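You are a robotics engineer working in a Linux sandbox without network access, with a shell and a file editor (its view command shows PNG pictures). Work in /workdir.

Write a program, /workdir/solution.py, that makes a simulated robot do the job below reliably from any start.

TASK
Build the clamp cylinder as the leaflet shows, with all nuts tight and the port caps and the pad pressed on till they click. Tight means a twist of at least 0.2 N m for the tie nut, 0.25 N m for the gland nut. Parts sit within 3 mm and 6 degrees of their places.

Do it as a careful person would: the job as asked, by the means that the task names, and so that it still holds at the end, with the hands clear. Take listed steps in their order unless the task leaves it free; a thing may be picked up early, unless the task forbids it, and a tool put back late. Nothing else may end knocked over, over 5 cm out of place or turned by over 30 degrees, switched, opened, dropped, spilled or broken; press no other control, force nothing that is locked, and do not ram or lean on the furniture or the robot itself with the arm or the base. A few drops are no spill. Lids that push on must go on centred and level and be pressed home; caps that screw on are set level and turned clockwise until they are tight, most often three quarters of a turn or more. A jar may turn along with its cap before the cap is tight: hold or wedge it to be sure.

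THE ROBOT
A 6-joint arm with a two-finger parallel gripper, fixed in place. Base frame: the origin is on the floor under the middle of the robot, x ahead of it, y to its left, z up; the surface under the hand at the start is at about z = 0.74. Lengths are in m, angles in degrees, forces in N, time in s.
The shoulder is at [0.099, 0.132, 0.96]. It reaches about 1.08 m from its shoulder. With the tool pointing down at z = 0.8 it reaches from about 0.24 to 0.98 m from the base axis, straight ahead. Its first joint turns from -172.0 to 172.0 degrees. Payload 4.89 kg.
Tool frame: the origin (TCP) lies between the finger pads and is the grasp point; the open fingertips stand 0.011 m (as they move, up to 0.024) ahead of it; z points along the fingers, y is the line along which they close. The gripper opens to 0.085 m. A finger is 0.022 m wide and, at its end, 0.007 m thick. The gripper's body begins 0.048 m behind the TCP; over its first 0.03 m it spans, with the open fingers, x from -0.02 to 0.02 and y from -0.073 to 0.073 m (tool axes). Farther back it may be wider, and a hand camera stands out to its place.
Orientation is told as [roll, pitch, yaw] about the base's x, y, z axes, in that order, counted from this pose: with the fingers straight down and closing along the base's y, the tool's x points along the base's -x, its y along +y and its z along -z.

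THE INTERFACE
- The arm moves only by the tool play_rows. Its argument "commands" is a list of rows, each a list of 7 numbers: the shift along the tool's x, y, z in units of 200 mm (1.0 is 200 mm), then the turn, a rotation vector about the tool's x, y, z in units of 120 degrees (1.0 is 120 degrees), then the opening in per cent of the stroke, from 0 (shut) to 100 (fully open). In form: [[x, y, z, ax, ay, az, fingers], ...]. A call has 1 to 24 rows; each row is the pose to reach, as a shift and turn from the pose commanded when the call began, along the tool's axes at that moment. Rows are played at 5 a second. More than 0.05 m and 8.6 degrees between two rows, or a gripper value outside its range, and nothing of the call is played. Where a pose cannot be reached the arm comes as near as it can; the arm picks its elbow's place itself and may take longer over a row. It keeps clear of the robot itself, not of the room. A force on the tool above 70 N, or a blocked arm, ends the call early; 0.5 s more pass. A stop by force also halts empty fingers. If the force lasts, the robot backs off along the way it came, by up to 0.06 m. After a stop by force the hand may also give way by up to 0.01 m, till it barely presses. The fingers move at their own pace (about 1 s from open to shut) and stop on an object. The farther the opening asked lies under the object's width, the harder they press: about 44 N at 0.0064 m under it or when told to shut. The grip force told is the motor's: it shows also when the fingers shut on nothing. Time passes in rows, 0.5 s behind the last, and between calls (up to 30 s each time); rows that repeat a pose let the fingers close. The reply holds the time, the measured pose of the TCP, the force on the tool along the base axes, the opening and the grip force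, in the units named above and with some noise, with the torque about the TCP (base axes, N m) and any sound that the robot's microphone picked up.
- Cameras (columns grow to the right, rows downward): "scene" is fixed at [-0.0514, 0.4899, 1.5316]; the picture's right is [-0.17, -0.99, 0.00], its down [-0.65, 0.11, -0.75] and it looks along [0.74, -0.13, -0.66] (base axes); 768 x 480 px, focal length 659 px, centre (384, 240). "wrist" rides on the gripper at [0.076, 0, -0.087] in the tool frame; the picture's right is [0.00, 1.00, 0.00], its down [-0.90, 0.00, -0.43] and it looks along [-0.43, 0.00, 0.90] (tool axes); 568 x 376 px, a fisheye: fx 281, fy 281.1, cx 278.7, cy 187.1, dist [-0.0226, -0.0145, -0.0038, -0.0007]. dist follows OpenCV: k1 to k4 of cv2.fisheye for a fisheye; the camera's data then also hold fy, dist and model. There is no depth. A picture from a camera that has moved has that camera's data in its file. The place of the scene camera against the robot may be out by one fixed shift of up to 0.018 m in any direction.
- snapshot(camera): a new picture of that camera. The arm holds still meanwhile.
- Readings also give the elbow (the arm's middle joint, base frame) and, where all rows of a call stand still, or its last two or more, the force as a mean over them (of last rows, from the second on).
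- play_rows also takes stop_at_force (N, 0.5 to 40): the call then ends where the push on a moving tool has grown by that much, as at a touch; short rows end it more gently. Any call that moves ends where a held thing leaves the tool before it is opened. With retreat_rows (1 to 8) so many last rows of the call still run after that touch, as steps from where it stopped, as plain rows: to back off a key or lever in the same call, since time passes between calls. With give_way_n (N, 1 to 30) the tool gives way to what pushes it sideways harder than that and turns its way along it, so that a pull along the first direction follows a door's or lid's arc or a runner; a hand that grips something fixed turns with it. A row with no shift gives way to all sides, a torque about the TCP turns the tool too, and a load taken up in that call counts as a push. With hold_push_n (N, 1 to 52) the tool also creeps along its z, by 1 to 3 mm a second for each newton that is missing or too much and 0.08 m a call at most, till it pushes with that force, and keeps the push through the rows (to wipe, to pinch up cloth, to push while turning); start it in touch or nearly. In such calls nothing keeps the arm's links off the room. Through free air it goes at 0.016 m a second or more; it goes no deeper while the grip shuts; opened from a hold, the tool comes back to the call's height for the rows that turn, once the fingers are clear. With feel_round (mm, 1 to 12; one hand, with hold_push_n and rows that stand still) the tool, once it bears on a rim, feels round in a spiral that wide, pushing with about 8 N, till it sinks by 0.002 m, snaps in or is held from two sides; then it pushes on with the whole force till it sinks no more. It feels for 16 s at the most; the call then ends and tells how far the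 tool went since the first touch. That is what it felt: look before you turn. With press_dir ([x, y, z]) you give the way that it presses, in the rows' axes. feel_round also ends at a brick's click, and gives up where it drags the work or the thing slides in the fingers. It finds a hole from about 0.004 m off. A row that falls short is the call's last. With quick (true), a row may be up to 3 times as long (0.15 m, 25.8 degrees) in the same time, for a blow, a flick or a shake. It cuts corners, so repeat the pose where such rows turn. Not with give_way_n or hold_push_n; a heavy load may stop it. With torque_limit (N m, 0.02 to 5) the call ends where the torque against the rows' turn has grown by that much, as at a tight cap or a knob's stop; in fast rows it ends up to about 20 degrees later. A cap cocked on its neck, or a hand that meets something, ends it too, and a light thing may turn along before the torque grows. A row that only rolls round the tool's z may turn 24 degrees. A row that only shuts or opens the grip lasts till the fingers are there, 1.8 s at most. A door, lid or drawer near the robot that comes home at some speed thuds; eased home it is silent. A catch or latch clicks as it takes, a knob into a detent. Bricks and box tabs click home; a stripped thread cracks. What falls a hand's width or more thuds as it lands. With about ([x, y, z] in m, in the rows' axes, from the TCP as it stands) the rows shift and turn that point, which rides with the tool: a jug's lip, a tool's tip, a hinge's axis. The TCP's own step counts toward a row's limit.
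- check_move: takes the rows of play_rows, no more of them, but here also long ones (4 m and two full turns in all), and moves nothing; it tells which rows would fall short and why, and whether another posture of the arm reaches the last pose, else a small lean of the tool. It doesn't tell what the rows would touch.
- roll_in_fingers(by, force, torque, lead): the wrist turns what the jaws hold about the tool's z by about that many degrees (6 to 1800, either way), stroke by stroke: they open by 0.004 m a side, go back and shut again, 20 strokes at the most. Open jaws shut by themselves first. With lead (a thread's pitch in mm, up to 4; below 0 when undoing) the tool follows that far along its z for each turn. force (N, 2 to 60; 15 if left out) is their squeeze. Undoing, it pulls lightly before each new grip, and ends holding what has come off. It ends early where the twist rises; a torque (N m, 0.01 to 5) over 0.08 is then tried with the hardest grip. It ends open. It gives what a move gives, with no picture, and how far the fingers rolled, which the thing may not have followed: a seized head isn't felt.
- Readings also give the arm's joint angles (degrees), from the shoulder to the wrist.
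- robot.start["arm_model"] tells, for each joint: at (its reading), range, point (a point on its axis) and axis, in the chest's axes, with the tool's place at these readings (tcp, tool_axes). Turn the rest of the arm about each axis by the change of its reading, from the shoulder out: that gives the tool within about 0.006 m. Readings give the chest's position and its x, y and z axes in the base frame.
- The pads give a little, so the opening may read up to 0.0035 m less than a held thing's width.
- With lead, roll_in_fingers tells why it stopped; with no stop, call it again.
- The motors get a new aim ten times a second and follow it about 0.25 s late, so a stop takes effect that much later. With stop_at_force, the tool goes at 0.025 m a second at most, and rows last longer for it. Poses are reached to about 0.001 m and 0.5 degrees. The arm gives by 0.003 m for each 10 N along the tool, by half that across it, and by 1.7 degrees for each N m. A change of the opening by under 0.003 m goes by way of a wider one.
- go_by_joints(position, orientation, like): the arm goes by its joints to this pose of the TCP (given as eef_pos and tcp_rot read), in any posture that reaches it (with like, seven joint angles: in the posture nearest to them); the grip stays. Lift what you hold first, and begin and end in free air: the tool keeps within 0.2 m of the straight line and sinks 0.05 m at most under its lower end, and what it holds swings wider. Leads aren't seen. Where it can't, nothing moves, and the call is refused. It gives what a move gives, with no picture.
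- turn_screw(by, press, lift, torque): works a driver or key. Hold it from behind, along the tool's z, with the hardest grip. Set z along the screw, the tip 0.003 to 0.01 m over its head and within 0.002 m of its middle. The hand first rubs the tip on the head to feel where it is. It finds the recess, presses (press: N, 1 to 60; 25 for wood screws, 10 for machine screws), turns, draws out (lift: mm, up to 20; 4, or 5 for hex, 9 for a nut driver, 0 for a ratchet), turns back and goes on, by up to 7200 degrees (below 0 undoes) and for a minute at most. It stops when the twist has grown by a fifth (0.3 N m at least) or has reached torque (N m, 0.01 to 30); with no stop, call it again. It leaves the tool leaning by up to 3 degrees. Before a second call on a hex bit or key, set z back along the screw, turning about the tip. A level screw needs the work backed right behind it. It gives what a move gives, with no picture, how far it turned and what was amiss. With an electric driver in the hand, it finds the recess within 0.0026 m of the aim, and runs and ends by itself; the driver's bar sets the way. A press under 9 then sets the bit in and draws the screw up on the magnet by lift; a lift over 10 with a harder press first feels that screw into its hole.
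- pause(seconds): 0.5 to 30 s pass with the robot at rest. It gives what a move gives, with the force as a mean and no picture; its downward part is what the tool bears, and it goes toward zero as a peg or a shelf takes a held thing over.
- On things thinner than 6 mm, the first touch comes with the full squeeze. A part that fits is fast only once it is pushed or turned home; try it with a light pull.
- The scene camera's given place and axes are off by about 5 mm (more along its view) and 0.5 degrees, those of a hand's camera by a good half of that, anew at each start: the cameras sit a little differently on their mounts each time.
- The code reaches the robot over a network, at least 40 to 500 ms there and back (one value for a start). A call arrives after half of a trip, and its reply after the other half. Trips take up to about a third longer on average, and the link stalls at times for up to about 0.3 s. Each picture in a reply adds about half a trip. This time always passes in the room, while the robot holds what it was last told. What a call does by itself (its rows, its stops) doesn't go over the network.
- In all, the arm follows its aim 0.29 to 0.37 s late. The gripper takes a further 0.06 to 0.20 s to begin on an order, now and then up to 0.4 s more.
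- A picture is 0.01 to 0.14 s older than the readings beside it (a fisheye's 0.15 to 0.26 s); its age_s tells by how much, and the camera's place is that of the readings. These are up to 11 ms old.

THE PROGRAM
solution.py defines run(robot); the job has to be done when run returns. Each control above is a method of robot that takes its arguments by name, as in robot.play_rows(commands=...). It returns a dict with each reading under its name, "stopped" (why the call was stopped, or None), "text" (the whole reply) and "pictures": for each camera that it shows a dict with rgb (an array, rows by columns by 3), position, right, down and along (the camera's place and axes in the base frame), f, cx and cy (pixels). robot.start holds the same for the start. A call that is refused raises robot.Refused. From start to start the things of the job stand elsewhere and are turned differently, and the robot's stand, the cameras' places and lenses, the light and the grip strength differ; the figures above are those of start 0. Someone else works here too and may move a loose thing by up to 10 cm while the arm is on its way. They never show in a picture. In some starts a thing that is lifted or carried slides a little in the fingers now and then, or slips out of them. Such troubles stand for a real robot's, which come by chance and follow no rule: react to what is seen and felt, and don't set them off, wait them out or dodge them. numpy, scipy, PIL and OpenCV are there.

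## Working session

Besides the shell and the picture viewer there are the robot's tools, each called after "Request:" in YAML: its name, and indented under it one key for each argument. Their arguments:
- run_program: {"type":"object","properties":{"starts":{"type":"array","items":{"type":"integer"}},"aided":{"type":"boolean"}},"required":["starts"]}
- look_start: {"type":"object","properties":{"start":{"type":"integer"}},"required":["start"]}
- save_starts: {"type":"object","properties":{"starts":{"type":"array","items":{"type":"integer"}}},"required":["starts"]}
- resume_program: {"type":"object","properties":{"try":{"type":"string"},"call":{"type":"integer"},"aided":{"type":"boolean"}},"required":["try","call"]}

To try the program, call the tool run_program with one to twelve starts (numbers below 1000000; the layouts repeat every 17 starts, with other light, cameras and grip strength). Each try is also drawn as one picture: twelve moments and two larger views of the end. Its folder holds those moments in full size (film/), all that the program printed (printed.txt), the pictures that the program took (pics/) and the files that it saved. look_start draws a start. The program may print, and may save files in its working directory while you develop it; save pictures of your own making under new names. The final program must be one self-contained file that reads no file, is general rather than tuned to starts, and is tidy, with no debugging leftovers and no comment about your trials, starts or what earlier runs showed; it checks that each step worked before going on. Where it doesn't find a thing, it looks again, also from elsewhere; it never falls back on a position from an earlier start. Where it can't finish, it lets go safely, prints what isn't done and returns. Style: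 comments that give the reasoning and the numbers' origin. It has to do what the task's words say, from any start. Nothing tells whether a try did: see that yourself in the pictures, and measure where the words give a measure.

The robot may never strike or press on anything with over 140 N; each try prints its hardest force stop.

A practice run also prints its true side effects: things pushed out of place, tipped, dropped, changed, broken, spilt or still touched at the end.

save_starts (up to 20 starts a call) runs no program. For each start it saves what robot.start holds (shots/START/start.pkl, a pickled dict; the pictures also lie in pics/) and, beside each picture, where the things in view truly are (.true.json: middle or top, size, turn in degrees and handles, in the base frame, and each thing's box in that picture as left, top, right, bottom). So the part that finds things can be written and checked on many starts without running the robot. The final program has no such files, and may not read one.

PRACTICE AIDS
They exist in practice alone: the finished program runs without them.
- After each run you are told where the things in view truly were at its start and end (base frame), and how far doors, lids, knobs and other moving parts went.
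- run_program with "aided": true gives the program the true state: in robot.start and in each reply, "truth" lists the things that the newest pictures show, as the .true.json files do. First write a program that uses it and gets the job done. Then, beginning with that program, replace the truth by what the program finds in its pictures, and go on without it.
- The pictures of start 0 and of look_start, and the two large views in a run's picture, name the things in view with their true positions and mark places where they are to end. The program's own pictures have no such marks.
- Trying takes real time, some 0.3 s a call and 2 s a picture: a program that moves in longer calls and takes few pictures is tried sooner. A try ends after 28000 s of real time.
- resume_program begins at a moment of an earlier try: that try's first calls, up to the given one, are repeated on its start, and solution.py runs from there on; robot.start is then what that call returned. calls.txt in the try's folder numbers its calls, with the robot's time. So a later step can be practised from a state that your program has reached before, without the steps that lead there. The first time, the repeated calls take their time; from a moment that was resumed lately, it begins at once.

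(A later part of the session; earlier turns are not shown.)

```bash
cd /workdir && cat src/d_job.py
```

```text
# ------------------------------------------------------------------------------------------------ the leaflet

@dataclass(frozen=True)
class Thread:
    pitch: float  # mm
    turn: float   # degrees from the first touch until the nut is tight
    swing: float  # degrees that the hand can roll either way without meeting the piston rod or the wrist's end
    twist: float  # N m that the wrist has to show: what the job asks, and a margin for the sensor's noise


@dataclass(frozen=True, eq=False)
class Place:
    """Where a part belongs; mm and degrees in the base's frame, whose x points to the blue port."""
    kind: Kind
    home: tuple                          # its foot when it is home
    entry: float                         # height at which its foot meets the first thing that it has to fit
    touch: float                         # height at which lowering it ends
    facings: tuple = (0, 90, 180, 270)   # bearings of the hand camera that leave room for the hand
    thread: Thread = None
    clicks: bool = False


# The leaflet's steps, with the heights as they were felt on the parts.  The stop ring is let go just over the
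# barrel and slides down the rod: lower down, the palm would meet the rod's end.
TIE_THREAD, GLAND_THREAD = Thread(1.25, 2240, 60, 0.30), Thread(1.55, 1450, 120, 0.37)
LEAFLET = [[Place(BARREL, (0, 0, 26.3), 31.5, 26.3)],
           [Place(ROD, (0, 0, 31.9), 81, 31.9)],
           [Place(RING, (0, 0, 51.4), 157, 88)],
           [Place(HEAD, (0, 0, 76.9), 101, 77.2)],
           [Place(NUT, (i * TIE, j * TIE, 96.8), 105.5, 104.5, (45 * i * j, 45 * i * j + 180), TIE_THREAD)
            for i, j in CORNERS],
           [Place(BLUE_CAP, (76.2, 0, 29), 36.7, 30.3, (0,), clicks=True),
            Place(RED_CAP, (-76.2, 0, 99.8), 108.3, 101.2, clicks=True)],
           [Place(BUSH, (0, 0, 95.3), 157, 95.3)],
           [Place(WIPER, (0, 0, 119), 157, 119)],
           [Place(GLAND, (0, 0, 104.2), 157, 109.8, thread=GLAND_THREAD)],
           [Place(PAD, (0, 0, 148.4), 157, 149, clicks=True)]]


# ------------------------------------------------------------------------------------------------ grasps

@dataclass(frozen=True)
class Grasp:
    facing: float       # bearing of the hand camera from the fingers
    lean: float = 0.0   # of the hand towards that bearing
    shift: float = 0.0  # of the fingers towards that bearing, away from the part's middle
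    right: float = 0.0  # lean that is taken back before the part is set down again, which turns it over

    @property
    def axes(self):
        return turn(Z * (self.facing + np.pi)) @ DOWN @ turn(Y * -self.lean)

    def width(self, part):
        """Of the part between the fingers, which may take a lying one by its ends."""
        return part.kind.height if abs(self.axes[:, 1] @ part.pose.R[:, 2]) > 0.7 else part.kind.width

    def on(self, part):
        """The tool's pose on the part."""
        kind, ground = part.kind, part.ground
        # A leaning finger's lower corner (11 mm from its middle) has to stay over the ground, or the head's plate.
        least = (kind.tips if kind is HEAD else 3 * MM) + 11 * MM * abs(np.sin(self.lean))
        wanted = kind.tips if part.standing else part.middle[2] - ground[2] - 10 * MM
        # Leaning fingers reach past the middle, but so little that the part is the lower when it is turned over.
        past = min(0.75 * kind.waist, 11 * MM) * np.sin(self.lean)
        tips = ground + Z * max(least, wanted) + heading(self.facing) * (self.shift - past)
        return Pose(tips - self.axes[:, 2] * tip_reach(self.width(part)), self.axes)


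# The widest leans, a quarter turn apart: the camera on one side and its housing on the other clear the bench by 25 mm.
FORWARD, BACKWARD = 43 * DEG, -47 * DEG


def ways_to_take(part):
    """Groups of grasps, the most useful first: those that right a fallen part, then those that only move it."""
    facings = ALL_ROUND
    if part.lying:
        top = bearing(part.pose.R[:, 2])
        yield [Grasp(top, FORWARD, right=part.tilt), Grasp(top + np.pi, BACKWARD, right=-part.tilt)]
        facings = top + np.add.outer([0, 90, 180, 270], [0, -12, 12]).ravel() * DEG
    elif not part.standing:
        yield [Grasp(facing, lean, right=np.sign(lean) * np.pi / 2)
               for facing, lean in product(facings, (FORWARD, BACKWARD))]
    for shifts, lean in product(([0], [-6 * MM, 6 * MM]), np.array([0, 12, 20, 27, 34, 41]) * DEG):
        yield [Grasp(*way) for way in product(facings, {lean, -lean}, shifts)]


# ------------------------------------------------------------------------------------------------ the job

BENCH_Z = 0.74
HOVER = 60 * MM     # over a grasp: the fingertips clear every part, and the camera sees the one below them
OVERLOOK = 0.195    # height of the TCP over the bench at which the fingertips clear the finished cylinder
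CONVINCING = 0.3    # see agreement()
TRIES = 8


class Job:
    def __init__(self, robot):
        self.robot = robot
        self.arm = Arm(robot)
        self.mount = Pose(np.zeros(3), np.eye(3))
        self.base = self.bench = None
        self.trays = []    # the scrap tray, if it has been seen
        self.loose = []    # parts on the bench
        self.placed = {}   # the part at each place that is done
        self.held = None   # the part in the fingers, in the tool frame
        self.let_go = {}   # the end of the last stroke on each nut, see on_nut()
        self.blanks = []   # spots on the bench that looked odd, but where there was no part
        self.surveys = self.steps_done = 0

    @property
    def mounted(self):
        return [self.base, *self.placed.values()]

    @property
    def bodies(self):
        return self.loose + self.mounted + self.trays

    @property
    def carried(self):
        return Body(self.held.kind, self.arm.pose @ self.held.pose)

    def height(self, body):
        """Of its foot over the bench, in mm."""
        return self.base.pose.local(body.pose.p)[2] / MM

    def at(self, place, height=None):
        """The part on its place, at home or at this height.  The head's port points away from the base's."""
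        foot = np.r_[place.home[:2], place.home[2] if height is None else height] * MM
        return Body(place.kind, self.base.pose @ upright(foot, np.pi))

    # ---- looking

    def look(self, camera='wrist'):
        picture = self.robot.snapshot(camera=camera)['pictures'][camera]
        return View(picture, self.arm.gap, self.mount) if camera == 'wrist' else View(picture)

    def viewpoint(self, target, roll, height, lean=0.0, ahead=20 * DEG):
        """A pose with the TCP at this height in which the camera sees the target so far ahead of the tool's axis."""
        pose = self.arm.rolled(target, -Z, roll)
        pose = Pose(pose.p, pose.R @ turn(Y * -lean))
        ray = pose.R @ turn(Y * -ahead) @ Z
        eye = pose.R @ CAMERA.p
        return self.within_reach(Pose(target + ray * (height + eye[2] - target[2]) / ray[2] - eye, pose.R))

    def within_reach(self, pose):
        """The pose, moved towards the middle of the arm's reach (0.55 m from the shoulder) as far as needed."""
        for _ in range(60):
            if self.arm.links(pose) is not None:
                break
            out = (pose.p - self.arm.shoulder) * [1, 1, 0]
            pose = pose.shifted(10 * MM * unit(out) * np.sign(0.55 - np.linalg.norm(out)))
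        return pose

    def base_sightings(self):
        """Where the base may be: as the scene camera shows it, or else as the hand camera does on a sweep."""
        scene = self.look('scene')
        middle = scene.on_level(scene.centre, BENCH_Z)
        yield from find_standing([scene], BASE, middle, 0.45, count=6)[:2]
        for shift in sorted(lattice(X, Y, 0.25, 0.25), key=np.linalg.norm):
            pose = self.viewpoint(middle + shift, 0, BENCH_Z + 0.3, ahead=12 * DEG)
            self.arm.play(self.arm.line(self.arm.aim, pose) + [pose], STROKE)  # falling short does no harm here
            yield from find_standing([self.look()], BASE, middle + shift, 0.25, count=6)[:1]

    def find_base(self):
        """Finds the base, and calibrates the hand camera on it from four sides."""
        for rough in self.base_sightings():
            poses = [self.viewpoint(rough.pose.p + Z * 0.04, roll * DEG, BENCH_Z + 0.175, lean * DEG)
                     for roll, lean in ((-120, 0), (-40, 15), (40, -15), (120, 0))]
            above = poses[0].shifted(Z * 0.125)
            self.arm.go(above, opening=STROKE)
            found = find_standing([self.look()], BASE, rough.pose.p, 0.06, count=3)
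            if not found or found[0].score < CONVINCING:
                continue
            views = []
            for pose in poses:
                self.arm.go(pose)
                views.append(self.look())
            mount, base = calibrate(views, found[0])
            note('base', mm(base.pose.p), round(rough.score, 2), round(found[0].score, 2), round(base.score, 2))
            if base.score > CONVINCING:
                self.mount, self.base, self.bench = mount, base, Bench(base.pose.p)
                self.bench.learn(views, [base])
                return
            self.arm.go(above)
        raise Trouble('the base is nowhere to be seen')

    def overview(self):
        """Pictures of the bench from four places over it, each time from another side."""
        side = bearing(self.base.pose.R[:, 1]) + (0, 60, -60)[self.surveys % 3] * DEG
        self.surveys += 1
        views = []
        for x, y in ((-0.22, -0.03), (-0.22, 0.2), (0.22, 0.2), (0.22, -0.03)):
            target = self.base.pose.world([x, y, 0])
            roll = wrap(bearing(self.arm.rolled(target, -Z, 0).R[:, 0]) - side)
            self.travel(self.viewpoint(target, roll, BENCH_Z + 0.3, ahead=12 * DEG), STROKE)
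            views.append(self.look())
        return views

    def missing(self):
        """The kinds of the parts that are neither on their places nor known to be on the bench."""
        wanted = Counter(place.kind for step in LEAFLET for place in step if place not in self.placed)
        return list(wanted - Counter(body.kind for body in self.loose))

    def is_vacant(self, spot):
        """Whether neither a known part nor a place on the cylinder is there; a port's collar looks like its cap."""
        known = self.loose + [self.at(place) for step in LEAFLET for place in step]
        return all(np.linalg.norm((spot - body.middle)[:2]) > 15 * MM for body in known)

    def survey(self):
        """Brings the list of loose parts up to date."""
        last_place = self.arm.pose.p  # a part that has just slipped out is likely to be near
        views = self.overview()
        self.trays = find_tray(views, self.base.pose.p, self.mounted) or self.trays
        self.loose = [body for body in self.loose
                      if shows(views, fit(views, body, (1.5, 1.5, 0, 0, 0, 2), self.bodies), self.bodies)]
        known = len(self.loose)
        found = [body for kind in self.missing()
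                 for body in find_standing(views, kind, self.base.pose.world([0, 0.07, 0]), 0.5, self.bodies)]
        for body in sorted(found, key=lambda body: -body.score):
            if body.score > CONVINCING and body.kind in self.missing() and self.is_vacant(body.middle):
                self.loose.append(body)
        note('survey', known, [(b.kind.name, round(float(b.score), 2)) for b in self.loose[known:]][-3:], 'missing', [k.name for k in self.missing()], 'tray', [(mm(self.base.pose.local(t.pose.p)), round(t.score, 2)) for t in self.trays])
        self.bench.learn(views, self.bodies)
        # The parts are laid out upright.  One that turns up later may have fallen, and from this high a part on its
        # head looks much like one on its foot.
        for body in self.loose[known:] if self.surveys > 1 else []:
            if body.kind.round:
                self.loose.remove(body)
                self.examine(body.ground)
        if self.missing():
            self.search(views, last_place)

    def search(self, views, near):
        """Looks for the missing parts on the flat tops of the cylinder, and wherever the bench looks odd."""
        spots = self.bench.odd_spots(views, {kind.colour for kind in self.missing()}, self.bodies, near)
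        for kind, level in product(self.missing(), np.array([10.7, 25.5, 97]) * MM):  # foot plate, block and head
            for body in find_standing(views, kind, self.base.pose.p + Z * level, 0.11, self.bodies, 4):
                if body.score > CONVINCING and abs(self.bench.under(body.middle, self.mounted)[2] - body.pose.p[2]) < 2 * MM:
                    spots.insert(0, body.ground)
        fresh = [spot for spot in spots if all(np.linalg.norm(spot - old) > 15 * MM for old in self.blanks)]
        for spot in fresh[:5]:
            if any(kind.round for kind in self.missing()) and self.is_vacant(spot) and not self.examine(spot):
                self.blanks.append(spot)

    def examine(self, spot):
        """Looks closely at a spot from three sides; returns whether a missing part rests there, in whatever way."""
        kinds = [kind for kind in self.missing() if kind.round]
        spot = self.bench.under(spot, self.mounted + self.trays)
        lowest = spot[2] + 0.05 + max(kind.height for kind in kinds)
        self.bench.build(self.bodies)
        views = []
        for roll in sorted(np.array([-120, 0, 120]) * DEG, key=lambda roll: roll * -self.arm.roll(self.arm.aim)):
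            poses = (self.viewpoint(spot + Z * 10 * MM, roll, height, 12 * DEG, 25 * DEG)
                     for height in np.arange(lowest, BENCH_Z + 0.3, 15 * MM))
            pose = next((pose for pose in poses if self.room(pose, STROKE) >= 12 * MM), None)
            if pose:
                self.travel(pose, STROKE)
                views.append(self.look())
        if not views:
            return False
        part = max((identify(views, kind, spot, self.bodies) for kind in kinds),
                   key=lambda body: closeness(views, body, self.bodies) * shows(views, body, self.bodies))
        note('examined', mm(self.base.pose.local(spot))[:2], part.kind.name, 'tilt', round(part.tilt / DEG), 'at', mm(self.base.pose.local(part.middle)), 'score %.2f close %.2f colour %.2f' % (part.score, closeness(views, part, self.bodies), colour_share(views, part, self.bodies)))
        found = shows(views, part, self.bodies) and closeness(views, part, self.bodies) > 0.17 and self.is_vacant(part.middle)
        self.loose += [part] * bool(found)
        return found

    def confirm(self, part, leeway):
        """Looks whether a part is still where it was seen, and notes its place more exactly."""
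        views = [self.look()]
        sight = unit(part.middle - views[0].camera.p)
        axes = turn(Z * bearing(sight))
        depth = float(sight[2] < -0.5)  # a camera that is low over the bench can't tell how far off the part is
        others = [body for body in self.bodies if body is not part]
< truncated lines 277-424 >
...      self.confirm(part, 7 * MM)
                    self.close_on(part, grasp)
                else:
                    spot = self.drag(part)
            finally:
                self.loose.remove(part)  # it is in the fingers now, or else it has to be looked for afresh
            if not grasp:
                self.examine(spot)
            elif part.standing and grasp == Grasp(grasp.facing):
                return
            else:
                self.set_down(grasp.lean - grasp.right)
        raise Trouble('it does not come to stand upright')

    def free_spot(self, lean):
        """The tool's pose, at this lean, on the nearest spot where the held part can be taken well again."""
        kind, now = self.held.kind, self.carried
        self.bench.build(self.bodies)
        spots = np.r_[now.middle[:2], self.base.pose.p[2]] + lattice(X, Y, 0.42, 15 * MM)
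        ring = np.vstack([heading(ALL_ROUND) * r * (kind.width / 2 + 22 * MM) for r in (0.3, 0.65, 1)])
        facings = sorted(bearing(self.arm.aim.R[:, 0]) + wrap(2 * ALL_ROUND[:12]), key=lambda facing: -heading(facing) @ self.arm.aim.R[:, 0])
        for spot in sorted(spots, key=lambda spot: np.linalg.norm(spot - now.middle)):
            if self.bench.room(spot + ring) < 12 * MM:
                continue
            for facing in facings:
                goal = Pose(spot, Grasp(facing, lean).axes)
                goal = goal.shifted(spot - Body(kind, goal @ self.held.pose).ground)
                part = Body(kind, goal @ self.held.pose)
                if (self.arm.links(goal.shifted(Z * HOVER)) is not None
                        and self.room(goal, self.arm.gap + 10 * MM, self.held) >= 7 * MM
                        and any(self.room_for(grasp, part, 16 * MM) >= 7 * MM for grasp in next(ways_to_take(part)))):
                    return goal
        raise Trouble('there is no free spot to set it down')

    def set_down(self, lean=0.0):
        self.travel(self.free_spot(lean).shifted(Z * 20 * MM))
        self.arm.feel(-Z * 26 * MM, 4, 2 * MM)
        part = self.carried
        tilt = min(np.array(part.kind.rests) * DEG, key=lambda tilt: abs(tilt - part.tilt))
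        yaw = bearing(part.pose.R[:, 2 if part.lying else 0])
        self.loose.append(resting(part.kind, np.r_[part.middle[:2], self.base.pose.p[2]], tilt, yaw))
        self.release(part.kind)
        if lean and part.standing:  # the two ends of a lying cap look alike, so it may have been set on its head
            self.examine(self.loose.pop().ground)

    def release(self, kind):
        """Opens the fingers round a part of this kind, and lifts them off it."""
        self.held = None
        if self.arm.opening < kind.width + 5 * MM:
            self.arm.grip(kind.width + 10 * MM)
        if self.arm.aim.p[2] < BENCH_Z + 0.25:
            self.arm.go(self.within_reach(self.arm.aim.shifted(Z * (kind.height - kind.tips + 20 * MM))))

    def sits_well(self, bumped):
        """Looks how the part sits in the fingers.  In free air it can only have slid down them, which is allowed for
        while they still hold 4.5 mm of it.  A bump may have pushed it across, and that looks the same to the camera."""
        views, axes, part = [self.look()], self.arm.pose.R, self.carried
        near = best_shift(views, part, np.arange(-6, 20)[:, None] * MM * axes[:, 2], self.bodies)
        seen = fit(views, near, (0.5, 1, 4, 0, 0, 3), self.bodies, axes)
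        slid = (seen.pose.p - part.pose.p) @ axes[:, 2]
        note('in hand', mm((seen.pose.p - part.pose.p) @ axes), round(seen.score, 2))
        most = 2 * MM if bumped else part.kind.height - part.kind.tips - 4.5 * MM
        if seen.score < 0.2 or not -2 * MM < slid < most:
            return False
        if abs(slid) < 1.5 * MM:  # within the fit's own scatter
            seen.pose = seen.pose.shifted(-slid * axes[:, 2])
        self.held = Body(part.kind, self.arm.pose.inverse() @ seen.pose)
        return True

    def first_facing(self, place):
        """A nut is put on with the wrist rolled back, ready for the first stroke."""
        return self.facing(place) + (place.thread.swing * DEG if place.thread else 0)

    def holding_at(self, place, height):
        """The tool's pose that has the held part on its place at this height."""
        goal = self.at(place, height).pose
        tool = goal @ self.held.pose.inverse()
        if place.kind.round:
            tool = tool.turned(Z * (self.first_facing(place) - bearing(tool.R[:, 0])), goal.p)
        return tool

    def bring(self, place, bumped):
        """Carries the held part to just over its place."""
        self.travel(self.holding_at(place, place.entry + 16))
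        if not self.sits_well(bumped):
            self.set_down()
            raise Trouble('it has slid in the fingers')
        self.arm.go_exactly(self.holding_at(place, place.entry + 4))

    # ---- fitting

    def lower(self, place):
        """Lowers the held part till it bears.  If it stops on a rim, feels round for the way in."""
        end = place.touch - (0 if place.kind is RING else 7)
        for feel_round in (False, True):
            if feel_round:
                self.arm.play([self.arm.aim] * 2, hold_push_n=10, feel_round=3)
            self.arm.feel(Z * (end - self.height(self.carried)) * MM, 6)
            if self.height(self.carried) < place.touch + 2.5:
                return
        raise Trouble(f'it sticks {self.height(self.carried) - place.touch:.0f} mm too high')

    def is_fast(self):
        """Whether the held part stands a light pull."""
        self.arm.relax()
        fast = self.arm.feel(Z * 5 * MM, 4, 0.7 * MM)
        self.arm.relax()
        return fast

    def press(self, place):
        """Presses till it clicks.  The arm gives, so that each 4 mm add about 7 N."""
        self.arm.sounds = ''
        self.lower(place)
        for _ in range(5):
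            if 'snap' in self.arm.sounds:
                break
            self.arm.feel(-Z * 4 * MM, 15, 0.5 * MM)
        if 'snap' not in self.arm.sounds and not self.is_fast():
            raise Trouble('it does not click')
        self.arm.relax()

    def on_nut(self, place, left, rolled):
        """The tool on a nut that has so many degrees left to go, rolled to one end of its swing (-1 or 1)."""
        nut = self.at(place, place.home[2] + place.thread.pitch * max(left, 0) / 360)
        return Grasp(self.facing(place) - rolled * place.thread.swing * DEG).on(nut)

    def screw(self, place):
        """Starts a nut on its thread, and runs it down to a good half turn short of its seat."""
        thread, wide = place.thread, place.kind.width + 7 * MM
        stroke = 2 * thread.swing
        self.lower(place)
        self.arm.relax()
        self.arm.feel(-Z * 2 * MM, 10, MM)
        start, axis = self.arm.aim, self.carried.pose.p
        poses = [start.turned(-Z * angle * DEG, axis) for angle in np.arange(8, stroke + 1, 8)]
        if self.arm.play(poses + poses[-1:], torque_limit=0.15):
            self.arm.go(start)
            raise Trouble('it binds at the start of its thread')
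        if not self.is_fast():
            raise Trouble('its thread has not caught')
        left = min(thread.turn - stroke, (self.height(self.carried) - place.home[2]) / thread.pitch * 360)
        self.held = None
        self.arm.grip(wide)
        self.arm.go_exactly(self.on_nut(place, left, 1))
        while left - stroke > 200:
            # A light grip (2 to 3 mm under the width) would slip before the thread came to harm.
            self.arm.regrip(self.on_nut(place, left - stroke / 2, -1), wide, place.kind.width - 4 * MM)
            if self.arm.roll_by(stroke * DEG, 23.9 * DEG, torque_limit=0.15):
                break
            left -= stroke

    def put_on(self, place, stuck):
        """One try: takes a part from the bench, or the one that is stuck short of its place, and fits it."""
        if stuck:
            grasp = Grasp(self.first_facing(place))
            self.travel(grasp.on(stuck).shifted(Z * HOVER), place.kind.width + 10 * MM)
            self.close_on(stuck, grasp)
        else:
            bumped = bool(self.held)
            if not self.held:
                self.take(place)
            self.bring(place, bumped)
        (self.screw if place.thread else self.press if place.clicks else self.lower)(place)

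    def install(self, place):
        """Puts a part on its place, whatever happens to it on the way."""
        stuck = None
        for _ in range(2 * TRIES):
            fitted = attempt(place.kind, self.put_on, place, stuck)
            stuck = None
            if not fitted and self.lift_off(place):
                continue
            try:
                over_place = np.linalg.norm((self.arm.pose.p - self.at(place).pose.p)[:2]) < 30 * MM
                self.release(place.kind)
                stuck = self.find_at(place) if over_place else None
                if not stuck:
                    self.survey()
                # A nut is still short of home here.  A plain part that has slid home by itself is as good as fitted.
                elif fitted if place.thread else self.is_home(stuck, place) and (fitted or not place.clicks):
                    self.placed[place] = self.at(place)
                    return
            except Trouble as trouble:
                report(place.kind, trouble)
        raise Failure(f'the {place.kind.name} would not go on')

    def lift_off(self, place):
        """After a trouble: whether the part still hangs straight in the fingers, and has come up clear of its place."""
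        if not self.held or self.held.tilt < 170 * DEG:
            return False
        try:
            self.arm.play([self.arm.aim] * 2)
            rise = place.entry + 10 - self.height(self.carried)
            return rise < 0 or not self.arm.feel(Z * rise * MM, 12, 3 * MM)
        except Trouble:
            return False

    def do_up(self, place, twist, pace):
        """Turns a nut on by this angle a row till the wrist shows the twist, and returns by how many degrees."""
        wide, swing_, turned = place.kind.width + 7 * MM, place.thread.swing * DEG, 0.0
        # The fingers slip round a nut till they lie on two of its flats.  Taking it again where they were let go
        # makes the angle the nut's own.
        rolled = self.let_go.get(place, -1)
        grasp = self.on_nut(place, 100, rolled)
        self.travel(grasp.shifted(Z * (place.kind.height + 12 * MM)), wide)
        self.arm.go_exactly(grasp.shifted(Z * (place.kind.height + 2 * MM)))
        if self.arm.feel(grasp.p - self.arm.aim.p, 6, 3 * MM):
            raise Trouble('the fingers met something on the way down')
        while turned < place.thread.turn * DEG:
            self.arm.regrip(grasp, wide, 0)
            if abs(self.arm.gap - place.kind.width) > 4 * MM:
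                raise Trouble('it is not between the fingers')
            # A grip under 26 N slips before the whole margin is reached, and has to do with less of it.
            goal = twist * np.clip(self.arm.reading['gripper_force'] / 26, 0.88, 1)
            tight = self.arm.roll_by((1 - rolled) * swing_, pace, torque_limit=goal) and self.hold_twist(goal)
            stroke = self.arm.roll(self.arm.pose) - self.arm.roll(grasp)
            turned += stroke
            if tight:
                self.let_go[place] = np.clip(rolled + (stroke - 5 * DEG) / swing_, -1, 0.95)  # 5: the pads' give
                self.release(place.kind)
                note('did up', round(turned / DEG, 1))
                return turned / DEG
            rolled, grasp = -1, self.on_nut(place, 100, -1)
        raise Trouble('it turns on and on')

    def hold_twist(self, twist):
        """After a stop the wrist springs back; turns on in small steps till it shows the twist at rest."""
        for _ in range(15):
            self.arm.roll_by(0.6 * DEG, 0.3 * DEG)
            if self.arm.reading['ft_torque'][2] > twist:
                return True
        return False

    def tighten(self, places):
        """Snug first, so that the head stays level.  Then round after round, as each nut eases its neighbours: till
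        none turns any further, which takes three rounds at most (after that only the fingers slip)."""
        kind, twist = places[0].kind, places[0].thread.twist
        rounds = 0
        for _ in range(TRIES):
            try:
                # The arm follows 0.3 s late: at 1.5 degrees a row it goes on by only 2 degrees after a stop.
                turns = [self.do_up(place, *((twist, 1.5 * DEG) if rounds else (twist / 2, 6 * DEG))) for place in places]
                settled = rounds >= 3 or (rounds and max(turns) < 18)
                if settled and all(self.is_home(self.find_at(place), place) for place in places):
                    return
                rounds += 1
            except Trouble as trouble:
                report(kind, trouble)
                attempt(kind, self.release, kind)
        raise Failure(f'a {kind.name} does not get tight on its seat')

    def build(self):
        if not any(attempt(BASE, self.find_base) for _ in range(3)):
            raise Failure('the base was not found')
        attempt(BASE, self.survey)
        for step in LEAFLET:
            for place in step:
                self.install(place)
            if step[0].thread:
                self.tighten(step)
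            self.steps_done += 1
        # The caps and the pad are the only parts that a later touch could have taken off again.
        for place in [place for place in self.placed if place.clicks]:
            if not self.is_home(self.find_at(place), place):
                del self.placed[place]
                self.install(place)

    def stand_clear(self):
        """Sets down what the fingers may still hold, and lifts the open hand well over everything."""
        if self.held:
            kind = self.held.kind
            if not attempt(kind, self.set_down):
                self.release(kind)
        up = self.within_reach(self.arm.aim.shifted(Z * max(0, BENCH_Z + 0.3 - self.arm.aim.p[2])))
        self.arm.go(up)
        self.arm.grip(STROKE)


def report(kind, trouble):
    print(f'{kind.name}: {trouble}')
    note('TROUBLE', trouble)


def attempt(kind, action, *arguments):
    """Does something to a part of this kind, and returns whether that went without trouble."""
    try:
        action(*arguments)
    except Trouble as trouble:
        report(kind, trouble)
        return False
    return True


def run(robot):
    job = Job(robot)
    try:
        job.build()
        print('The clamp cylinder is built: all nuts are tight, and the caps and the pad have clicked on.')
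    except (Trouble, Failure) as reason:
        left = [kind.name for step in LEAFLET[job.steps_done:] for kind in dict.fromkeys(p.kind for p in step)]
        print(f'Stopped, as {reason}.  Not done: {", ".join(left) or "the last check"}.')
    attempt(BASE, job.stand_clear)
```

```bash
cd /workdir && sed -n 275,428p src/d_job.py
```

```text
        depth = float(sight[2] < -0.5)  # a camera that is low over the bench can't tell how far off the part is
        others = [body for body in self.bodies if body is not part]
        near = best_shift(views, part, lattice(depth * axes[:, 0], axes[:, 1], 8 * MM, MM), others)
        # The mirror images on a lying steel part can fit nearly as well as its edges, so the nearer fit is favoured.
        seen = max((fit(views, guess, (3 * depth, 3, 0, 0, 0, 5), others, axes) for guess in (part, near)),
                   key=lambda body: body.score - 0.012 * np.linalg.norm(body.middle - part.middle) / MM)
        note('confirm', part.kind.name, mm(seen.pose.p - part.pose.p), round(seen.score, 2), round(colour_share(views, seen, others), 2), depth)
        if not shows(views, seen, others) or np.linalg.norm(seen.middle - part.middle) > leeway:
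            raise Trouble('it is no longer where it was seen')
        part.pose = seen.pose

    def find_at(self, place):
        """The part, if it is seen at its place or anywhere on the way down to it."""
        over = Grasp(self.facing(place)).on(self.at(place))
        self.travel(over.shifted(Z * (self.base.pose.p[2] + OVERLOOK - over.p[2])))
        views = [self.look()]
        others = [self.base] + [body for where, body in self.placed.items() if where is not place]
        doubt = (1.5, 1.5, 2, 0, 0, 0 if place.kind.round else 2)
        part = fit(views, self.at(place), doubt, others)
        if part.score < 0.4:
            on_the_way = max((self.at(place, z) for z in np.arange(place.home[2], place.entry + 2, 1.5)),
                             key=lambda body: agreement(views, body, others))
            part = max(part, fit(views, on_the_way, doubt, others), key=lambda body: body.score)
        note('find_at', place.kind.name, mm(self.base.pose.local(part.pose.p)), round(part.score, 2), round(colour_share(views, part, others), 2))
        return part if part.score > CONVINCING else None

    def is_home(self, part, place):
        """Within 2.5 mm: the job allows 3, and the pictures are good to about 1."""
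        return part is not None and np.linalg.norm(part.pose.p - self.at(place).pose.p) < 2.5 * MM

    # ---- carrying

    def room(self, pose, opening, held=None, aloft=False):
        """The margin that the arm, the hand and a held part keep from all things at this pose; -1 out of reach."""
        links = self.arm.links(pose)
        if links is None:
            return -1
        points = [links, pose.world(hand_points(round(opening, 3)))]
        if held:
            points.append((pose @ held.pose).world(edge_points(held.kind, 5 * MM)[0]))
        return self.bench.room(np.vstack(points), aloft)

    def travel(self, goal, opening=None):
        """Up, across on the lowest level that is clear, and down to the goal."""
        start = self.arm.aim
        if np.linalg.norm((goal.p - start.p)[:2]) < 5 * MM and np.linalg.norm(turn_of(start.R.T @ goal.R)) < 5 * DEG:
            return self.arm.go(goal, opening=opening)
        width = self.arm.gap if opening is None else opening
        self.bench.build(self.bodies)
        for level in np.arange(max(start.p[2], goal.p[2]), max(start.p[2], goal.p[2], BENCH_Z + 0.35) + MM, 10 * MM):
            a, b = (self.within_reach(pose.shifted(Z * (level - pose.p[2]))) for pose in (start, goal))
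            if all(self.room(pose, width, self.held, True) >= 12 * MM for pose in self.arm.line(a, b, 15 * MM)):
                break
        if np.linalg.norm(a.p - start.p) > MM:
            self.arm.go(a)
        self.arm.go(*[b] * int(np.linalg.norm(b.p - goal.p) > MM), goal, opening=opening)

    def facing(self, place):
        """The bearing of the camera at this place that keeps the wrist nearest to the middle of its range."""
        facings = bearing(self.base.pose.R[:, 0]) + np.array(place.facings) * DEG
        return min(facings, key=lambda facing: abs(self.arm.roll(Grasp(facing).on(self.at(place)))))

    def room_for(self, grasp, part, spare):
        """The margin of this grasp with the fingers so much wider than the part; -1 out of reach."""
        pose, opening = grasp.on(part), grasp.width(part) + spare
        if opening > STROKE or self.arm.links(pose.shifted(Z * HOVER)) is None:
            return -1
        return self.room(pose, opening)

    def plan_grasp(self, part, place):
        """The most useful grasp that there is room for, with the widest margins and the least roll, and its opening."""
        self.bench.build([body for body in self.bodies if body is not part], part.ground[2])
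        for grasps in ways_to_take(part):
            options = []
            for grasp, spare in product(grasps, (16 * MM, 8 * MM)):
                room, pose = self.room_for(grasp, part, spare), grasp.on(part)
                merit = min(room / MM, 12.5) + spare / MM / 4 - 1.5 * abs(self.arm.roll(pose))
                if not part.kind.round and not grasp.lean:
                    # The head goes on in one way only, and hangs level if the fingers close in line with its port.
                    if abs(self.arm.roll(self.at(place).pose @ part.pose.inverse() @ pose)) > ROLL_LIMIT - 15 * DEG:
                        continue
                    merit += 4 * abs(pose.R[:, 1] @ part.pose.R[:, 0])
                if room > 0:
                    options.append((merit, grasp, grasp.width(part) + spare))
            if options:
                return max(options, key=lambda option: option[0])[1:]
        return None, None

    def plan_drag(self, part):
        """A pose with the shut fingertips on top of the part, and the shortest shift that takes it into the open."""
        self.bench.build([body for body in self.bodies if body is not part], part.ground[2])
        skin = np.vstack(list(part.hulls()))
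        top = np.r_[part.middle[:2], skin[:, 2].max()]
        # Leaning fingertips touch with their lower edge, 11 mm from their middle.
        poses = [Pose(top - axes @ [11 * MM * np.sign(lean), 0, tip_reach(0)], axes)
                 for lean, facing in product(np.array([0, 20, -20, 35, -35]) * DEG, ALL_ROUND)
                 for axes in [Grasp(facing, lean).axes]]
        poses = [pose for pose in poses if self.room(pose, 0) > 0 and self.arm.links(pose.shifted(Z * HOVER)) is not None]
        poses.sort(key=lambda pose: 20 * pose.R[2, 2] - min(self.room(pose, 0) / MM, 7.5) + abs(self.arm.roll(pose)))
        for shift in sorted(lattice(X, Y, 32 * MM, 8 * MM), key=np.linalg.norm):
            there = Body(part.kind, part.pose.shifted(shift))
            if (self.bench.room(skin + shift) >= 7 * MM and self.bench.room(np.array([part.ground + shift / 2])) > 0
                    and any(self.room_for(grasp, there, 8 * MM) >= 5 * MM
                            for grasps in ways_to_take(there) for grasp in grasps if not grasp.shift)):
                for pose in poses:
                    if self.room(pose.shifted(shift), 0) > 0:
                        return pose, shift
        raise Trouble('there is no room for the fingers')

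    def drag(self, part):
        """Draws a part out of a nook by the pads' friction on its top, and returns where it should be now."""
        pose, shift = self.plan_drag(part)
        note('drag', part.kind.name, 'lean', round(np.arccos(-pose.R[2, 2]) / DEG), mm(shift))
        self.travel(pose.shifted(Z * 30 * MM), 0)
        self.arm.feel(-Z * 38 * MM, 3)
        self.arm.play([self.arm.aim.shifted(-Z * MM)] * 2)  # the arm's give turns 1 mm into 3 N
        self.arm.feel(shift, 15, 3 * MM)
        self.arm.go(self.arm.aim.shifted(Z * 30 * MM))
        return part.ground + shift

    def close_on(self, part, grasp):
        """From over the part: feels down round it, makes sure that it is between the fingers, and grips it."""
        pose = grasp.on(part)
        self.arm.go_exactly(pose.shifted(Z * (self.arm.aim.p[2] - pose.p[2] - 8 * MM)))
        if self.arm.feel(pose.p - self.arm.aim.p, 5, 4.5 * MM):
            raise Trouble('the fingers met something on the way down')
        self.confirm(part, 3.5 * MM)
        self.arm.grip(0)
        # The pads give, so the gap may read up to 3.5 mm under the part's width.
        if not -4.5 * MM < self.arm.gap - grasp.width(part) < 2.5 * MM:
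            raise Trouble(f'the fingers shut to {self.arm.gap / MM:.0f} mm')
        self.arm.bite = self.arm.gap
        # The fingers centre what they grip, and square up what lies askew.
        askew = wrap(4 * (grasp.facing - bearing(part.pose.R[:, 2]))) / 4 if part.lying else 0
        self.held = Body(part.kind, self.arm.pose.inverse() @ part.pose.turned(Z * askew, part.middle))
        self.held.pose = self.held.pose.shifted(-Y * self.held.middle[1])

    def take(self, place):
        """Picks up a part for this place, upright and from straight above; it may have to be moved or righted first."""
        for _ in range(TRIES):
            part = min((body for body in self.loose if body.kind is place.kind), default=None,
                       key=lambda body: body.tilt + np.linalg.norm(body.pose.p - self.arm.shoulder))
            if not part:
                raise Trouble('it is not to be seen on the bench')
            try:
                grasp, opening = self.plan_grasp(part, place)
                if grasp:
                    note('grasp', part.kind.name, round(part.tilt / DEG), [round(a / DEG) for a in (grasp.facing, grasp.lean, grasp.right)], grasp.shift)
                    self.travel(grasp.on(part).shifted(Z * HOVER), opening)
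                    self.confirm(part, 7 * MM)
                    self.close_on(part, grasp)
                else:
                    spot = self.drag(part)
            finally:
```

```bash
cd /workdir && cat src/c_arm.py; cat dev/wrap.py
```

```text
# ------------------------------------------------------------------------------------------------ moving

DOWN = np.diag([-1.0, 1.0, -1.0])  # the tool's axes at roll = pitch = yaw = 0
ROLL_LIMIT = 165 * DEG             # the last joint turns 175 degrees either way


class Arm:
    """Moves the tool by absolute poses, and knows which of them the joints can reach."""

    def __init__(self, robot):
        self.robot = robot
        self.reading = robot.start
        self.aim = self.pose  # the commanded pose, from which the rows of a call count
        self.opening = min(self.gap, STROKE)
        self.bite = 0.0       # the gap between the fingers while they carry a part, else 0
        self.sounds = ''
        model = robot.start['arm_model']
        joints, side = np.array(model['point']), np.array(model['axis'][1])
        self.shoulder = joints[0] + robot.start['chest position']
        self.upper_arm, self.forearm = (np.linalg.norm(np.cross(joints[b] - joints[a], side))
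                                        for a, b in ((1, 3), (3, 4)))
        self.offset = side @ (joints[5] - joints[0])
        self.wrist = np.linalg.norm(np.cross(joints[6] - joints[5], model['axis'][6]))
        self.hand = (model['tcp'] - joints[5]) @ model['axis'][6]

    @property
    def pose(self):
        roll, pitch, yaw = np.array(self.reading['tcp_rot']) * DEG
        return Pose(np.array(self.reading['eef_pos']), turn(Z * yaw) @ turn(Y * pitch) @ turn(X * roll) @ DOWN)

    @property
    def gap(self):
        return self.reading['finger_gap']

    def side(self, p, pointing):
        """The direction of the shoulder's, elbow's and first wrist joint's axes."""
        wrist = (p - pointing * self.hand - self.shoulder)[:2]
        return heading(bearing(wrist) - np.arcsin(min(1, self.offset / np.linalg.norm(wrist))) + np.pi / 2)

    def roll(self, pose):
        """The last joint's angle."""
        side = self.side(pose.p, pose.R[:, 2])
        return np.arctan2(side @ pose.R[:, 0], side @ pose.R[:, 1])

    def rolled(self, p, pointing, roll):
        """The pose at p with the fingers pointing that way and the last joint at this angle."""
        x = unit(np.cross(self.side(p, pointing), pointing))
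        return Pose(p, np.c_[x, np.cross(pointing, x), pointing] @ turn(Z * roll))

    def links(self, pose):
        """Points on the undersides of the wrist and forearm, or None where the joints can't take the pose."""
        pointing = pose.R[:, 2]
        side = self.side(pose.p, pointing)
        last = pose.p - pointing * self.hand
        middle = last - unit(np.cross(pointing, side)) * self.wrist
        first = middle - side * self.offset
        span = np.linalg.norm(first - self.shoulder)
        # 8 mm short of a straight elbow, where the arm would lose its stiffness.
        if not 0.2 < span < self.upper_arm + self.forearm - 8 * MM or abs(self.roll(pose)) > ROLL_LIMIT:
            return None
        along = (span ** 2 + self.upper_arm ** 2 - self.forearm ** 2) / (2 * span)
        out = unit(first - self.shoulder)
        elbow = self.shoulder + out * along + np.cross(out, side) * np.sqrt(self.upper_arm ** 2 - along ** 2)
        # Leaning back by 16 degrees, the upper arm would meet the robot's body.
        if np.cross(elbow - self.shoulder, Z) @ side > self.upper_arm * np.sin(12 * DEG):
            return None
        spine = np.vstack([np.linspace(a, b, n) for a, b, n in
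                           ((last, middle, 4), (middle, first - side * 0.03, 5), (first, elbow, 12))])
        return (spine[:, None] + 0.055 * unit(np.vstack([-Z, heading(np.arange(8) * 45 * DEG) - 0.7 * Z]))
                ).reshape(-1, 3)

    def line(self, a, b, step=45 * MM):
        """Poses from a to b, one for each row; the last joint never passes its end."""
        rolls = self.roll(a), self.roll(b)
        n = max(1, int(np.ceil(np.linalg.norm(b.p - a.p) / step - 1e-6)))
        while True:
            poses = [self.rolled(a.p + t * (b.p - a.p), unit(a.R[:, 2] + t * (b.R[:, 2] - a.R[:, 2])),
                                 rolls[0] + t * (rolls[1] - rolls[0])) for t in np.arange(n + 1) / n]
            worst = max(np.linalg.norm(turn_of(u.R.T @ v.R)) for u, v in zip(poses, poses[1:]))
            if worst < 8.4 * DEG:  # a row may turn 8.6 degrees
                return poses[1:]
            n = max(n + 1, int(n * worst / (8.4 * DEG)))

    def call(self, control, **arguments):
        """Runs one of the robot's controls, and returns why it stopped, or ''."""
        try:
            self.reading = getattr(self.robot, control)(**arguments)
        except self.robot.Refused as refusal:
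            raise Trouble(f'the robot refused a move ({refusal})') from refusal
        self.sounds += ' '.join(line for line in self.reading['text'].splitlines() if 'heard' in line)
        if control != 'pause':
            self.aim = self.pose
        stopped = self.reading['stopped'] or ''
        if self.bite and (self.gap < self.bite - 4 * MM or 'left the' in stopped):
            raise Trouble('it slipped out of the fingers')
        return stopped

    def play(self, poses, opening=None, **options):
        """Plays the poses as rows, with one opening or one for each, and returns why that stopped, or ''."""
        openings = np.broadcast_to(self.opening if opening is None else opening, len(poses)).clip(0, STROKE)
        self.opening = openings[-1]
        for first in range(0, len(poses), 24):
            start, batch = self.aim, poses[first:first + 24]
            steps = [start.inverse() @ pose for pose in batch]
            rows = [np.r_[step.p / 0.2, turn_of(step.R) / (120 * DEG), 100 * gap / STROKE].round(7).tolist()
                    for step, gap in zip(steps, openings[first:])]
            stopped = self.call('play_rows', commands=rows, **options)
            # The robot does not tell its aim: it is the last row, or after a touch the nearest point of the rows'
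            # line, or after anything else the measured pose.
            if "on the row's line" in stopped and 'stop_at_force' in options:
                way = unit(batch[-1].p - start.p)
                self.aim = Pose(start.p + way * ((self.pose.p - start.p) @ way), start.R)
            if stopped or 'out of reach' in self.reading['text']:
                return stopped or 'fell short'
            if 'hold_push_n' not in options:
                self.aim = batch[-1]
        return ''

    def go(self, *poses, opening=None, step=45 * MM):
        """Through free air by way of these poses.  Each is repeated, as the arm lags and would cut the corner."""
        rows, last = [], self.aim
        for pose in poses:
            rows += self.line(last, pose, step) + [pose]
            last = pose
        stopped = self.play(rows, opening)
        if stopped:
            raise Trouble(f'a move through free air ended early ({stopped})')
        # Fast moves end up to 1.7 mm off their aim; anything more has crept into the bookkeeping at a stop.
        if np.linalg.norm(self.pose.p - last.p) > 3 * MM:
            self.aim = self.pose

    def go_exactly(self, pose):
        """Slow rows end within 0.5 mm and 0.2 degrees of their aim, so what is left shows where the aim truly is."""
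        for _ in range(4):
            self.go(pose, step=2 * MM)
            miss, tilt = self.pose.p - pose.p, turn_of(self.pose.R @ pose.R.T)
            if np.hypot(*miss[:2]) < 0.7 * MM and abs(miss[2]) < MM and np.linalg.norm(tilt) < 0.5 * DEG:
                break
            self.aim = Pose(pose.p + 0.7 * miss, turn(0.7 * tilt) @ pose.R)

    def feel(self, shift, force, step=2 * MM):
        """Moves by the shift until something pushes back with this force; returns whether it did."""
        n = max(1, int(np.ceil(np.linalg.norm(shift) / step)))
        poses = [self.aim.shifted(shift * (i + 1) / n) for i in range(n)]
        return bool(self.play(poses + poses[-1:], stop_at_force=force))

    def rolls(self, angle, step):
        """Rows that turn the tool about its own axis, clockwise as seen from above."""
        n = max(1, int(np.ceil(abs(angle) / step)))
        return [Pose(self.aim.p, self.aim.R @ turn(Z * angle * (i + 1) / n)) for i in range(n)]

    def roll_by(self, angle, step, **options):
        poses = self.rolls(angle, step)
        return self.play(poses + poses[-1:], **options)

    def regrip(self, pose, wide, tight):
        """Opens, rolls to a pose on the same axis, and shuts.  A row that only rolls may turn 24 degrees."""
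        rolls = self.rolls(self.roll(pose) - self.roll(self.aim), 23.9 * DEG)
        poses = [self.aim, *rolls, *self.line(rolls[-1], pose), pose, pose, pose]
        stopped = self.play(poses, [wide] * (len(poses) - 1) + [tight])
        if stopped:
            raise Trouble(f'the fingers did not get round the nut ({stopped})')

    def grip(self, opening):
        self.bite = 0.0
        self.play([self.aim] * 2, opening)

    def relax(self):
        """Aims at where the tool is, so that it does not spring when the fingers open."""
        self.play([self.pose] * 2)


@cache
def hand_points(gap):
    """Points on the hand's skin, in the tool frame."""
    pieces = gripper_pieces(gap)
    # The camera and the housing opposite it, sized from the scene camera's pictures.
    for half, profile in ((16, [(40, -100), (72, -78), (100, -92), (88, -122)]),
                          (14, [(-36, -60), (-61, -60), (-61, -108), (-36, -108)])):
        pieces.append(np.array([[(x, y, z) for x, z in profile] for y in (-half, half)]) * MM)
    points = [heading(np.arange(24) * 15 * DEG) * 38 * MM - Z * z * MM for z in (78, 110, 150, 190)]
    for near, far in pieces:
        for share in (0, 0.5, 1):
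            ring = near + share * (far - near)
            points += [np.linspace(a, b, 2 + int(np.linalg.norm(b - a) / (6 * MM)))[1:]
                       for a, b in zip(ring, np.roll(ring, 1, 0))]
    return np.vstack(points)


class Bench:
    """A height map of the bench: the known parts by their shapes, all else by where no bare bench was seen."""
    CELL = 2.5 * MM
    HALF = 0.7
    MARGINS = np.array([2.5, 5, 7.5, 12.5, 20]) * MM

    def __init__(self, centre):
        self.centre = centre
        self.n = int(2 * self.HALF / self.CELL)
        self.bare = np.zeros((self.n, self.n), bool)
        self.unknown = self.heights = self.layers = None

    def cells(self, points):
        return np.rint((points - self.centre)[..., :2] / self.CELL + self.n / 2).astype(np.int32).clip(0, self.n - 1)

    def stamp(self, layer, body):
        """Raises the layer to the top of each of the body's solids."""
        for corners in body.hulls():
            hull = cv2.convexHull(self.cells(corners))
            x, y, w, h = cv2.boundingRect(hull)
            patch = cv2.fillConvexPoly(np.zeros((h, w), np.float32), hull - [x, y], corners[:, 2].max() - self.centre[2])
            np.maximum(layer[y:y + h, x:x + w], patch, out=layer[y:y + h, x:x + w])

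    def learn(self, views, bodies):
        """Notes where these pictures show bare bench, or nothing but a known body in front of it."""
        hidden, covered = np.zeros((2, self.n, self.n), bool)
        for view in views:
            bare = cv2.erode(np.uint8(coloured(view.tint, 'bench') & view.usable), np.ones((2, 2), np.uint8))
            _, patches = cv2.connectedComponents(bare)
            bare *= np.bincount(patches.ravel())[patches] > 2500  # the leaflet's pictures have small beige patches
            free = view.without(bodies)
            for cells, pixels in ((self.bare, bare), (hidden, view.usable & ~free), (covered, free & (bare == 0))):
                cells |= view.from_above(pixels, self.centre, self.HALF, self.CELL) > 0.9
        under = np.zeros(self.bare.shape, np.float32)
        for body in bodies:
            self.stamp(under, body)
        self.bare |= (hidden & ~covered) | (cv2.dilate(under, disc(3)) > 0)
        # Specks are grain or scratches.  Anything else counts as 60 mm high, as the steel blocks are, and as rising
        # away from the base like the leaflet, which leans back at 57 degrees and is 265 mm high.
        taken = cv2.morphologyEx(np.float32(~self.bare), cv2.MORPH_OPEN, disc(2))
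        taken = cv2.morphologyEx(taken, cv2.MORPH_CLOSE, disc(8))
        rays = cv2.warpPolar(taken, (self.n, 1440), (self.n / 2,) * 2, self.n, cv2.WARP_FILL_OUTLIERS)
        depth = cv2.warpPolar(rays.cumsum(1), taken.shape, (self.n / 2,) * 2, self.n,
                              cv2.WARP_INVERSE_MAP | cv2.WARP_FILL_OUTLIERS) * self.CELL
        self.unknown = taken * (0.012 + 1.6 * cv2.dilate(depth, disc(3))).clip(0.06, 0.265)

    def odd_spots(self, views, colours, bodies, near):
        """Points on the open bench where all pictures show a small thing that no known body explains; the clearest
        and nearest first."""
        self.build(bodies, self.centre[2] + 3 * MM)  # the tray's floor is open, too
        level, window = self.centre + Z * 10 * MM, (9, 9)
        _, islands = cv2.connectedComponents(np.uint8(self.heights > 0))
        small = np.bincount(islands.ravel())[islands] < (60 * MM / self.CELL) ** 2  # this may be the very part
        open_ = cv2.erode(np.uint8((self.heights == 0) | small), disc(1))
        least, painted, count = np.ones(open_.shape, np.float32), 0, 0
        for view in views:
            free = view.without(bodies)
            paint = free & np.any([coloured(view.tint, colour) for colour in colours], 0)
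            seen, paint, tensor = (view.from_above(layer, level, self.HALF, self.CELL)
                                   for layer in (free, paint, view.blurred(1) * free[..., None]))
            xx, xy, yy = cv2.blur(tensor * open_[..., None], window).transpose(2, 0, 1)
            # Edges in two directions: neither glare nor the straight edge of a big thing has them.
            corner = np.sqrt(((xx + yy) / 2 - np.hypot((xx - yy) / 2, xy)).clip(0))
            in_view = cv2.blur(seen, window) > 0.5
            least = np.where(in_view, np.minimum(least, corner / (corner + 4)), least)
            painted = np.maximum(painted, in_view * cv2.blur(paint * open_, window))
            count = count + in_view
        merit = least * (4 * painted).clip(0, 1) * (count / 2).clip(0, 1)
        rows, columns = np.nonzero((merit == cv2.dilate(merit, disc(10))) & (merit > 0.2))
        spots = self.centre + np.c_[columns - self.n / 2, rows - self.n / 2, 0 * rows] * self.CELL
        return list(spots[np.argsort(0.6 * np.linalg.norm((spots - near)[:, :2], axis=1) - merit[rows, columns])])

    def under(self, point, bodies):
        """The point on the bench, or on the body that stands there.  Thin walls and rods don't count."""
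        layer = np.zeros(self.bare.shape, np.float32)
        for body in bodies:
            self.stamp(layer, body)
        return np.r_[point[:2], self.centre[2] + cv2.erode(layer, disc(2))[tuple(self.cells(point)[::-1])]]

    def build(self, bodies, floor=0.0):
        """Makes the map for these bodies.  What is no higher than the floor, a level, counts as bench."""
        self.heights = self.unknown.copy()
        for body in bodies:
            self.stamp(self.heights, body)
        self.heights[self.heights < floor - self.centre[2] + MM] = 0
        self.layers = [cv2.dilate(self.heights, disc(round(margin / self.CELL))) for margin in self.MARGINS]

    def room(self, points, aloft=False):
        """The widest of the margins that the points keep from all things, and if aloft from the bench itself, or 0."""
        x, y = self.cells(points).T
        z = points[:, 2] - self.centre[2]
        room = 0.0
        for margin, layer in zip(self.MARGINS, self.layers):
            if np.any((z < layer[y, x] + margin) & (aloft | (layer[y, x] > 0))):
                break
            room = margin
        return room


def disc(radius):
    return cv2.getStructuringElement(cv2.MORPH_ELLIPSE, (2 * radius + 1,) * 2)


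# ---- development harness (not part of the final program)
import pickle, time, os, sys
REC = None
class Rec:
    def __init__(s, robot):
        global REC
        REC = s
        s.r = robot; s.start = robot.start; s.Refused = robot.Refused; s.n = 0; s.np = 0; s.cap = 2000; s.log = open('log.pkl', 'wb'); s.truth = None; s.f = open('trace.txt', 'w'); s.t0 = time.time(); s.t = robot.start.get('t', 0); s.last = {k: v for k, v in s.start.items() if k not in ('pictures', 'truth')}; s.job = None
    def __getattr__(s, name):
        def f(**kw):
            if s.t > s.cap: raise Failure('dev time cap')
            r = getattr(s.r, name)(**kw); s.n += 1
            if name == 'snapshot':
                print(s.n, 'snap', s.np, file=s.f, flush=True); s.keep(dict(pic=r['pictures'][kw['camera']], n=s.n, read=s.last, truth=r.get('truth'), state=state_of(s.job) if s.job and s.job.base else None))
            else:
                s.last = {k: v for k, v in r.items() if k not in ('pictures', 'truth')}; s.t = r.get('t', s.t)
                known = ('t:', 'eef_pos', 'tcp_rot', 'force:', 'mean force', 'ft_torque', 'finger_gap', 'gripper_force', 'joint angles', 'elbow', 'joints allow', 'chest')
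                extra = ' | '.join(l for l in r['text'].splitlines() if not l.startswith(known))
                extra = extra.replace('the force on the tool changed by as much as was asked', 'FORCE').split("; the commanded pose now lies")[0] + ''.join(' | ' + l for l in r['text'].splitlines() if 'sound' in l)
                o = ' '.join(f'{k[:9]}={v}' for k, v in kw.items() if k != 'commands')
                j = s.job; p = np.array(r['eef_pos'])
                if j and j.base:
                    ro, pi, ya = np.array(r['tcp_rot']) * DEG
                    tool = Pose(p, turn(Z * ya) @ turn(Y * pi) @ turn(X * ro) @ DOWN)
                    p = ('foot', mm(j.base.pose.local((tool @ j.held.pose).p))) if j.held else ('tcp', mm(j.base.pose.local(p)))
                    F, T = (np.round(np.array(v) @ j.base.pose.R, 2).tolist() for v in (r.get('mean force', r.get('force')), r['ft_torque']))
                    F = np.round(F, 1).tolist()
                else: p = ('', mm(p)); F = T = ''
                print(s.n, 't%.0f/%.0f' % (s.t, time.time() - s.t0), name[:4], len(kw.get('commands', [])), o, *p, r.get('tcp_rot'), 'F', F, 'T', T, 'g', mm(r.get('finger_gap')), round(r.get('gripper_force')), extra, file=s.f, flush=True)
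            return r
        return f
    def keep(s, d):
        pickle.dump(d, s.log); s.log.flush(); s.np += 1
        if d['truth'] and s.job and s.job.base:
            s.truth = d['truth']
def note(*a):
    print('   #', *a, file=REC.f, flush=True)
def mm(v): return np.round(np.asarray(v) * 1000, 1).tolist()
def pack(b): return b and (b.kind.name, b.pose.p.copy(), b.pose.R.copy(), b.score)
def unpack(t): return t and Body({k.name: k for k in PARTS + [BASE, TRAY]}[t[0]], Pose(t[1], t[2]), t[3])
def state_of(j):
    return dict(mount=(j.mount.p, j.mount.R), loose=[pack(b) for b in j.loose], mounted=[pack(b) for b in j.mounted], held=pack(j.held), trays=[pack(b) for b in j.trays])
```

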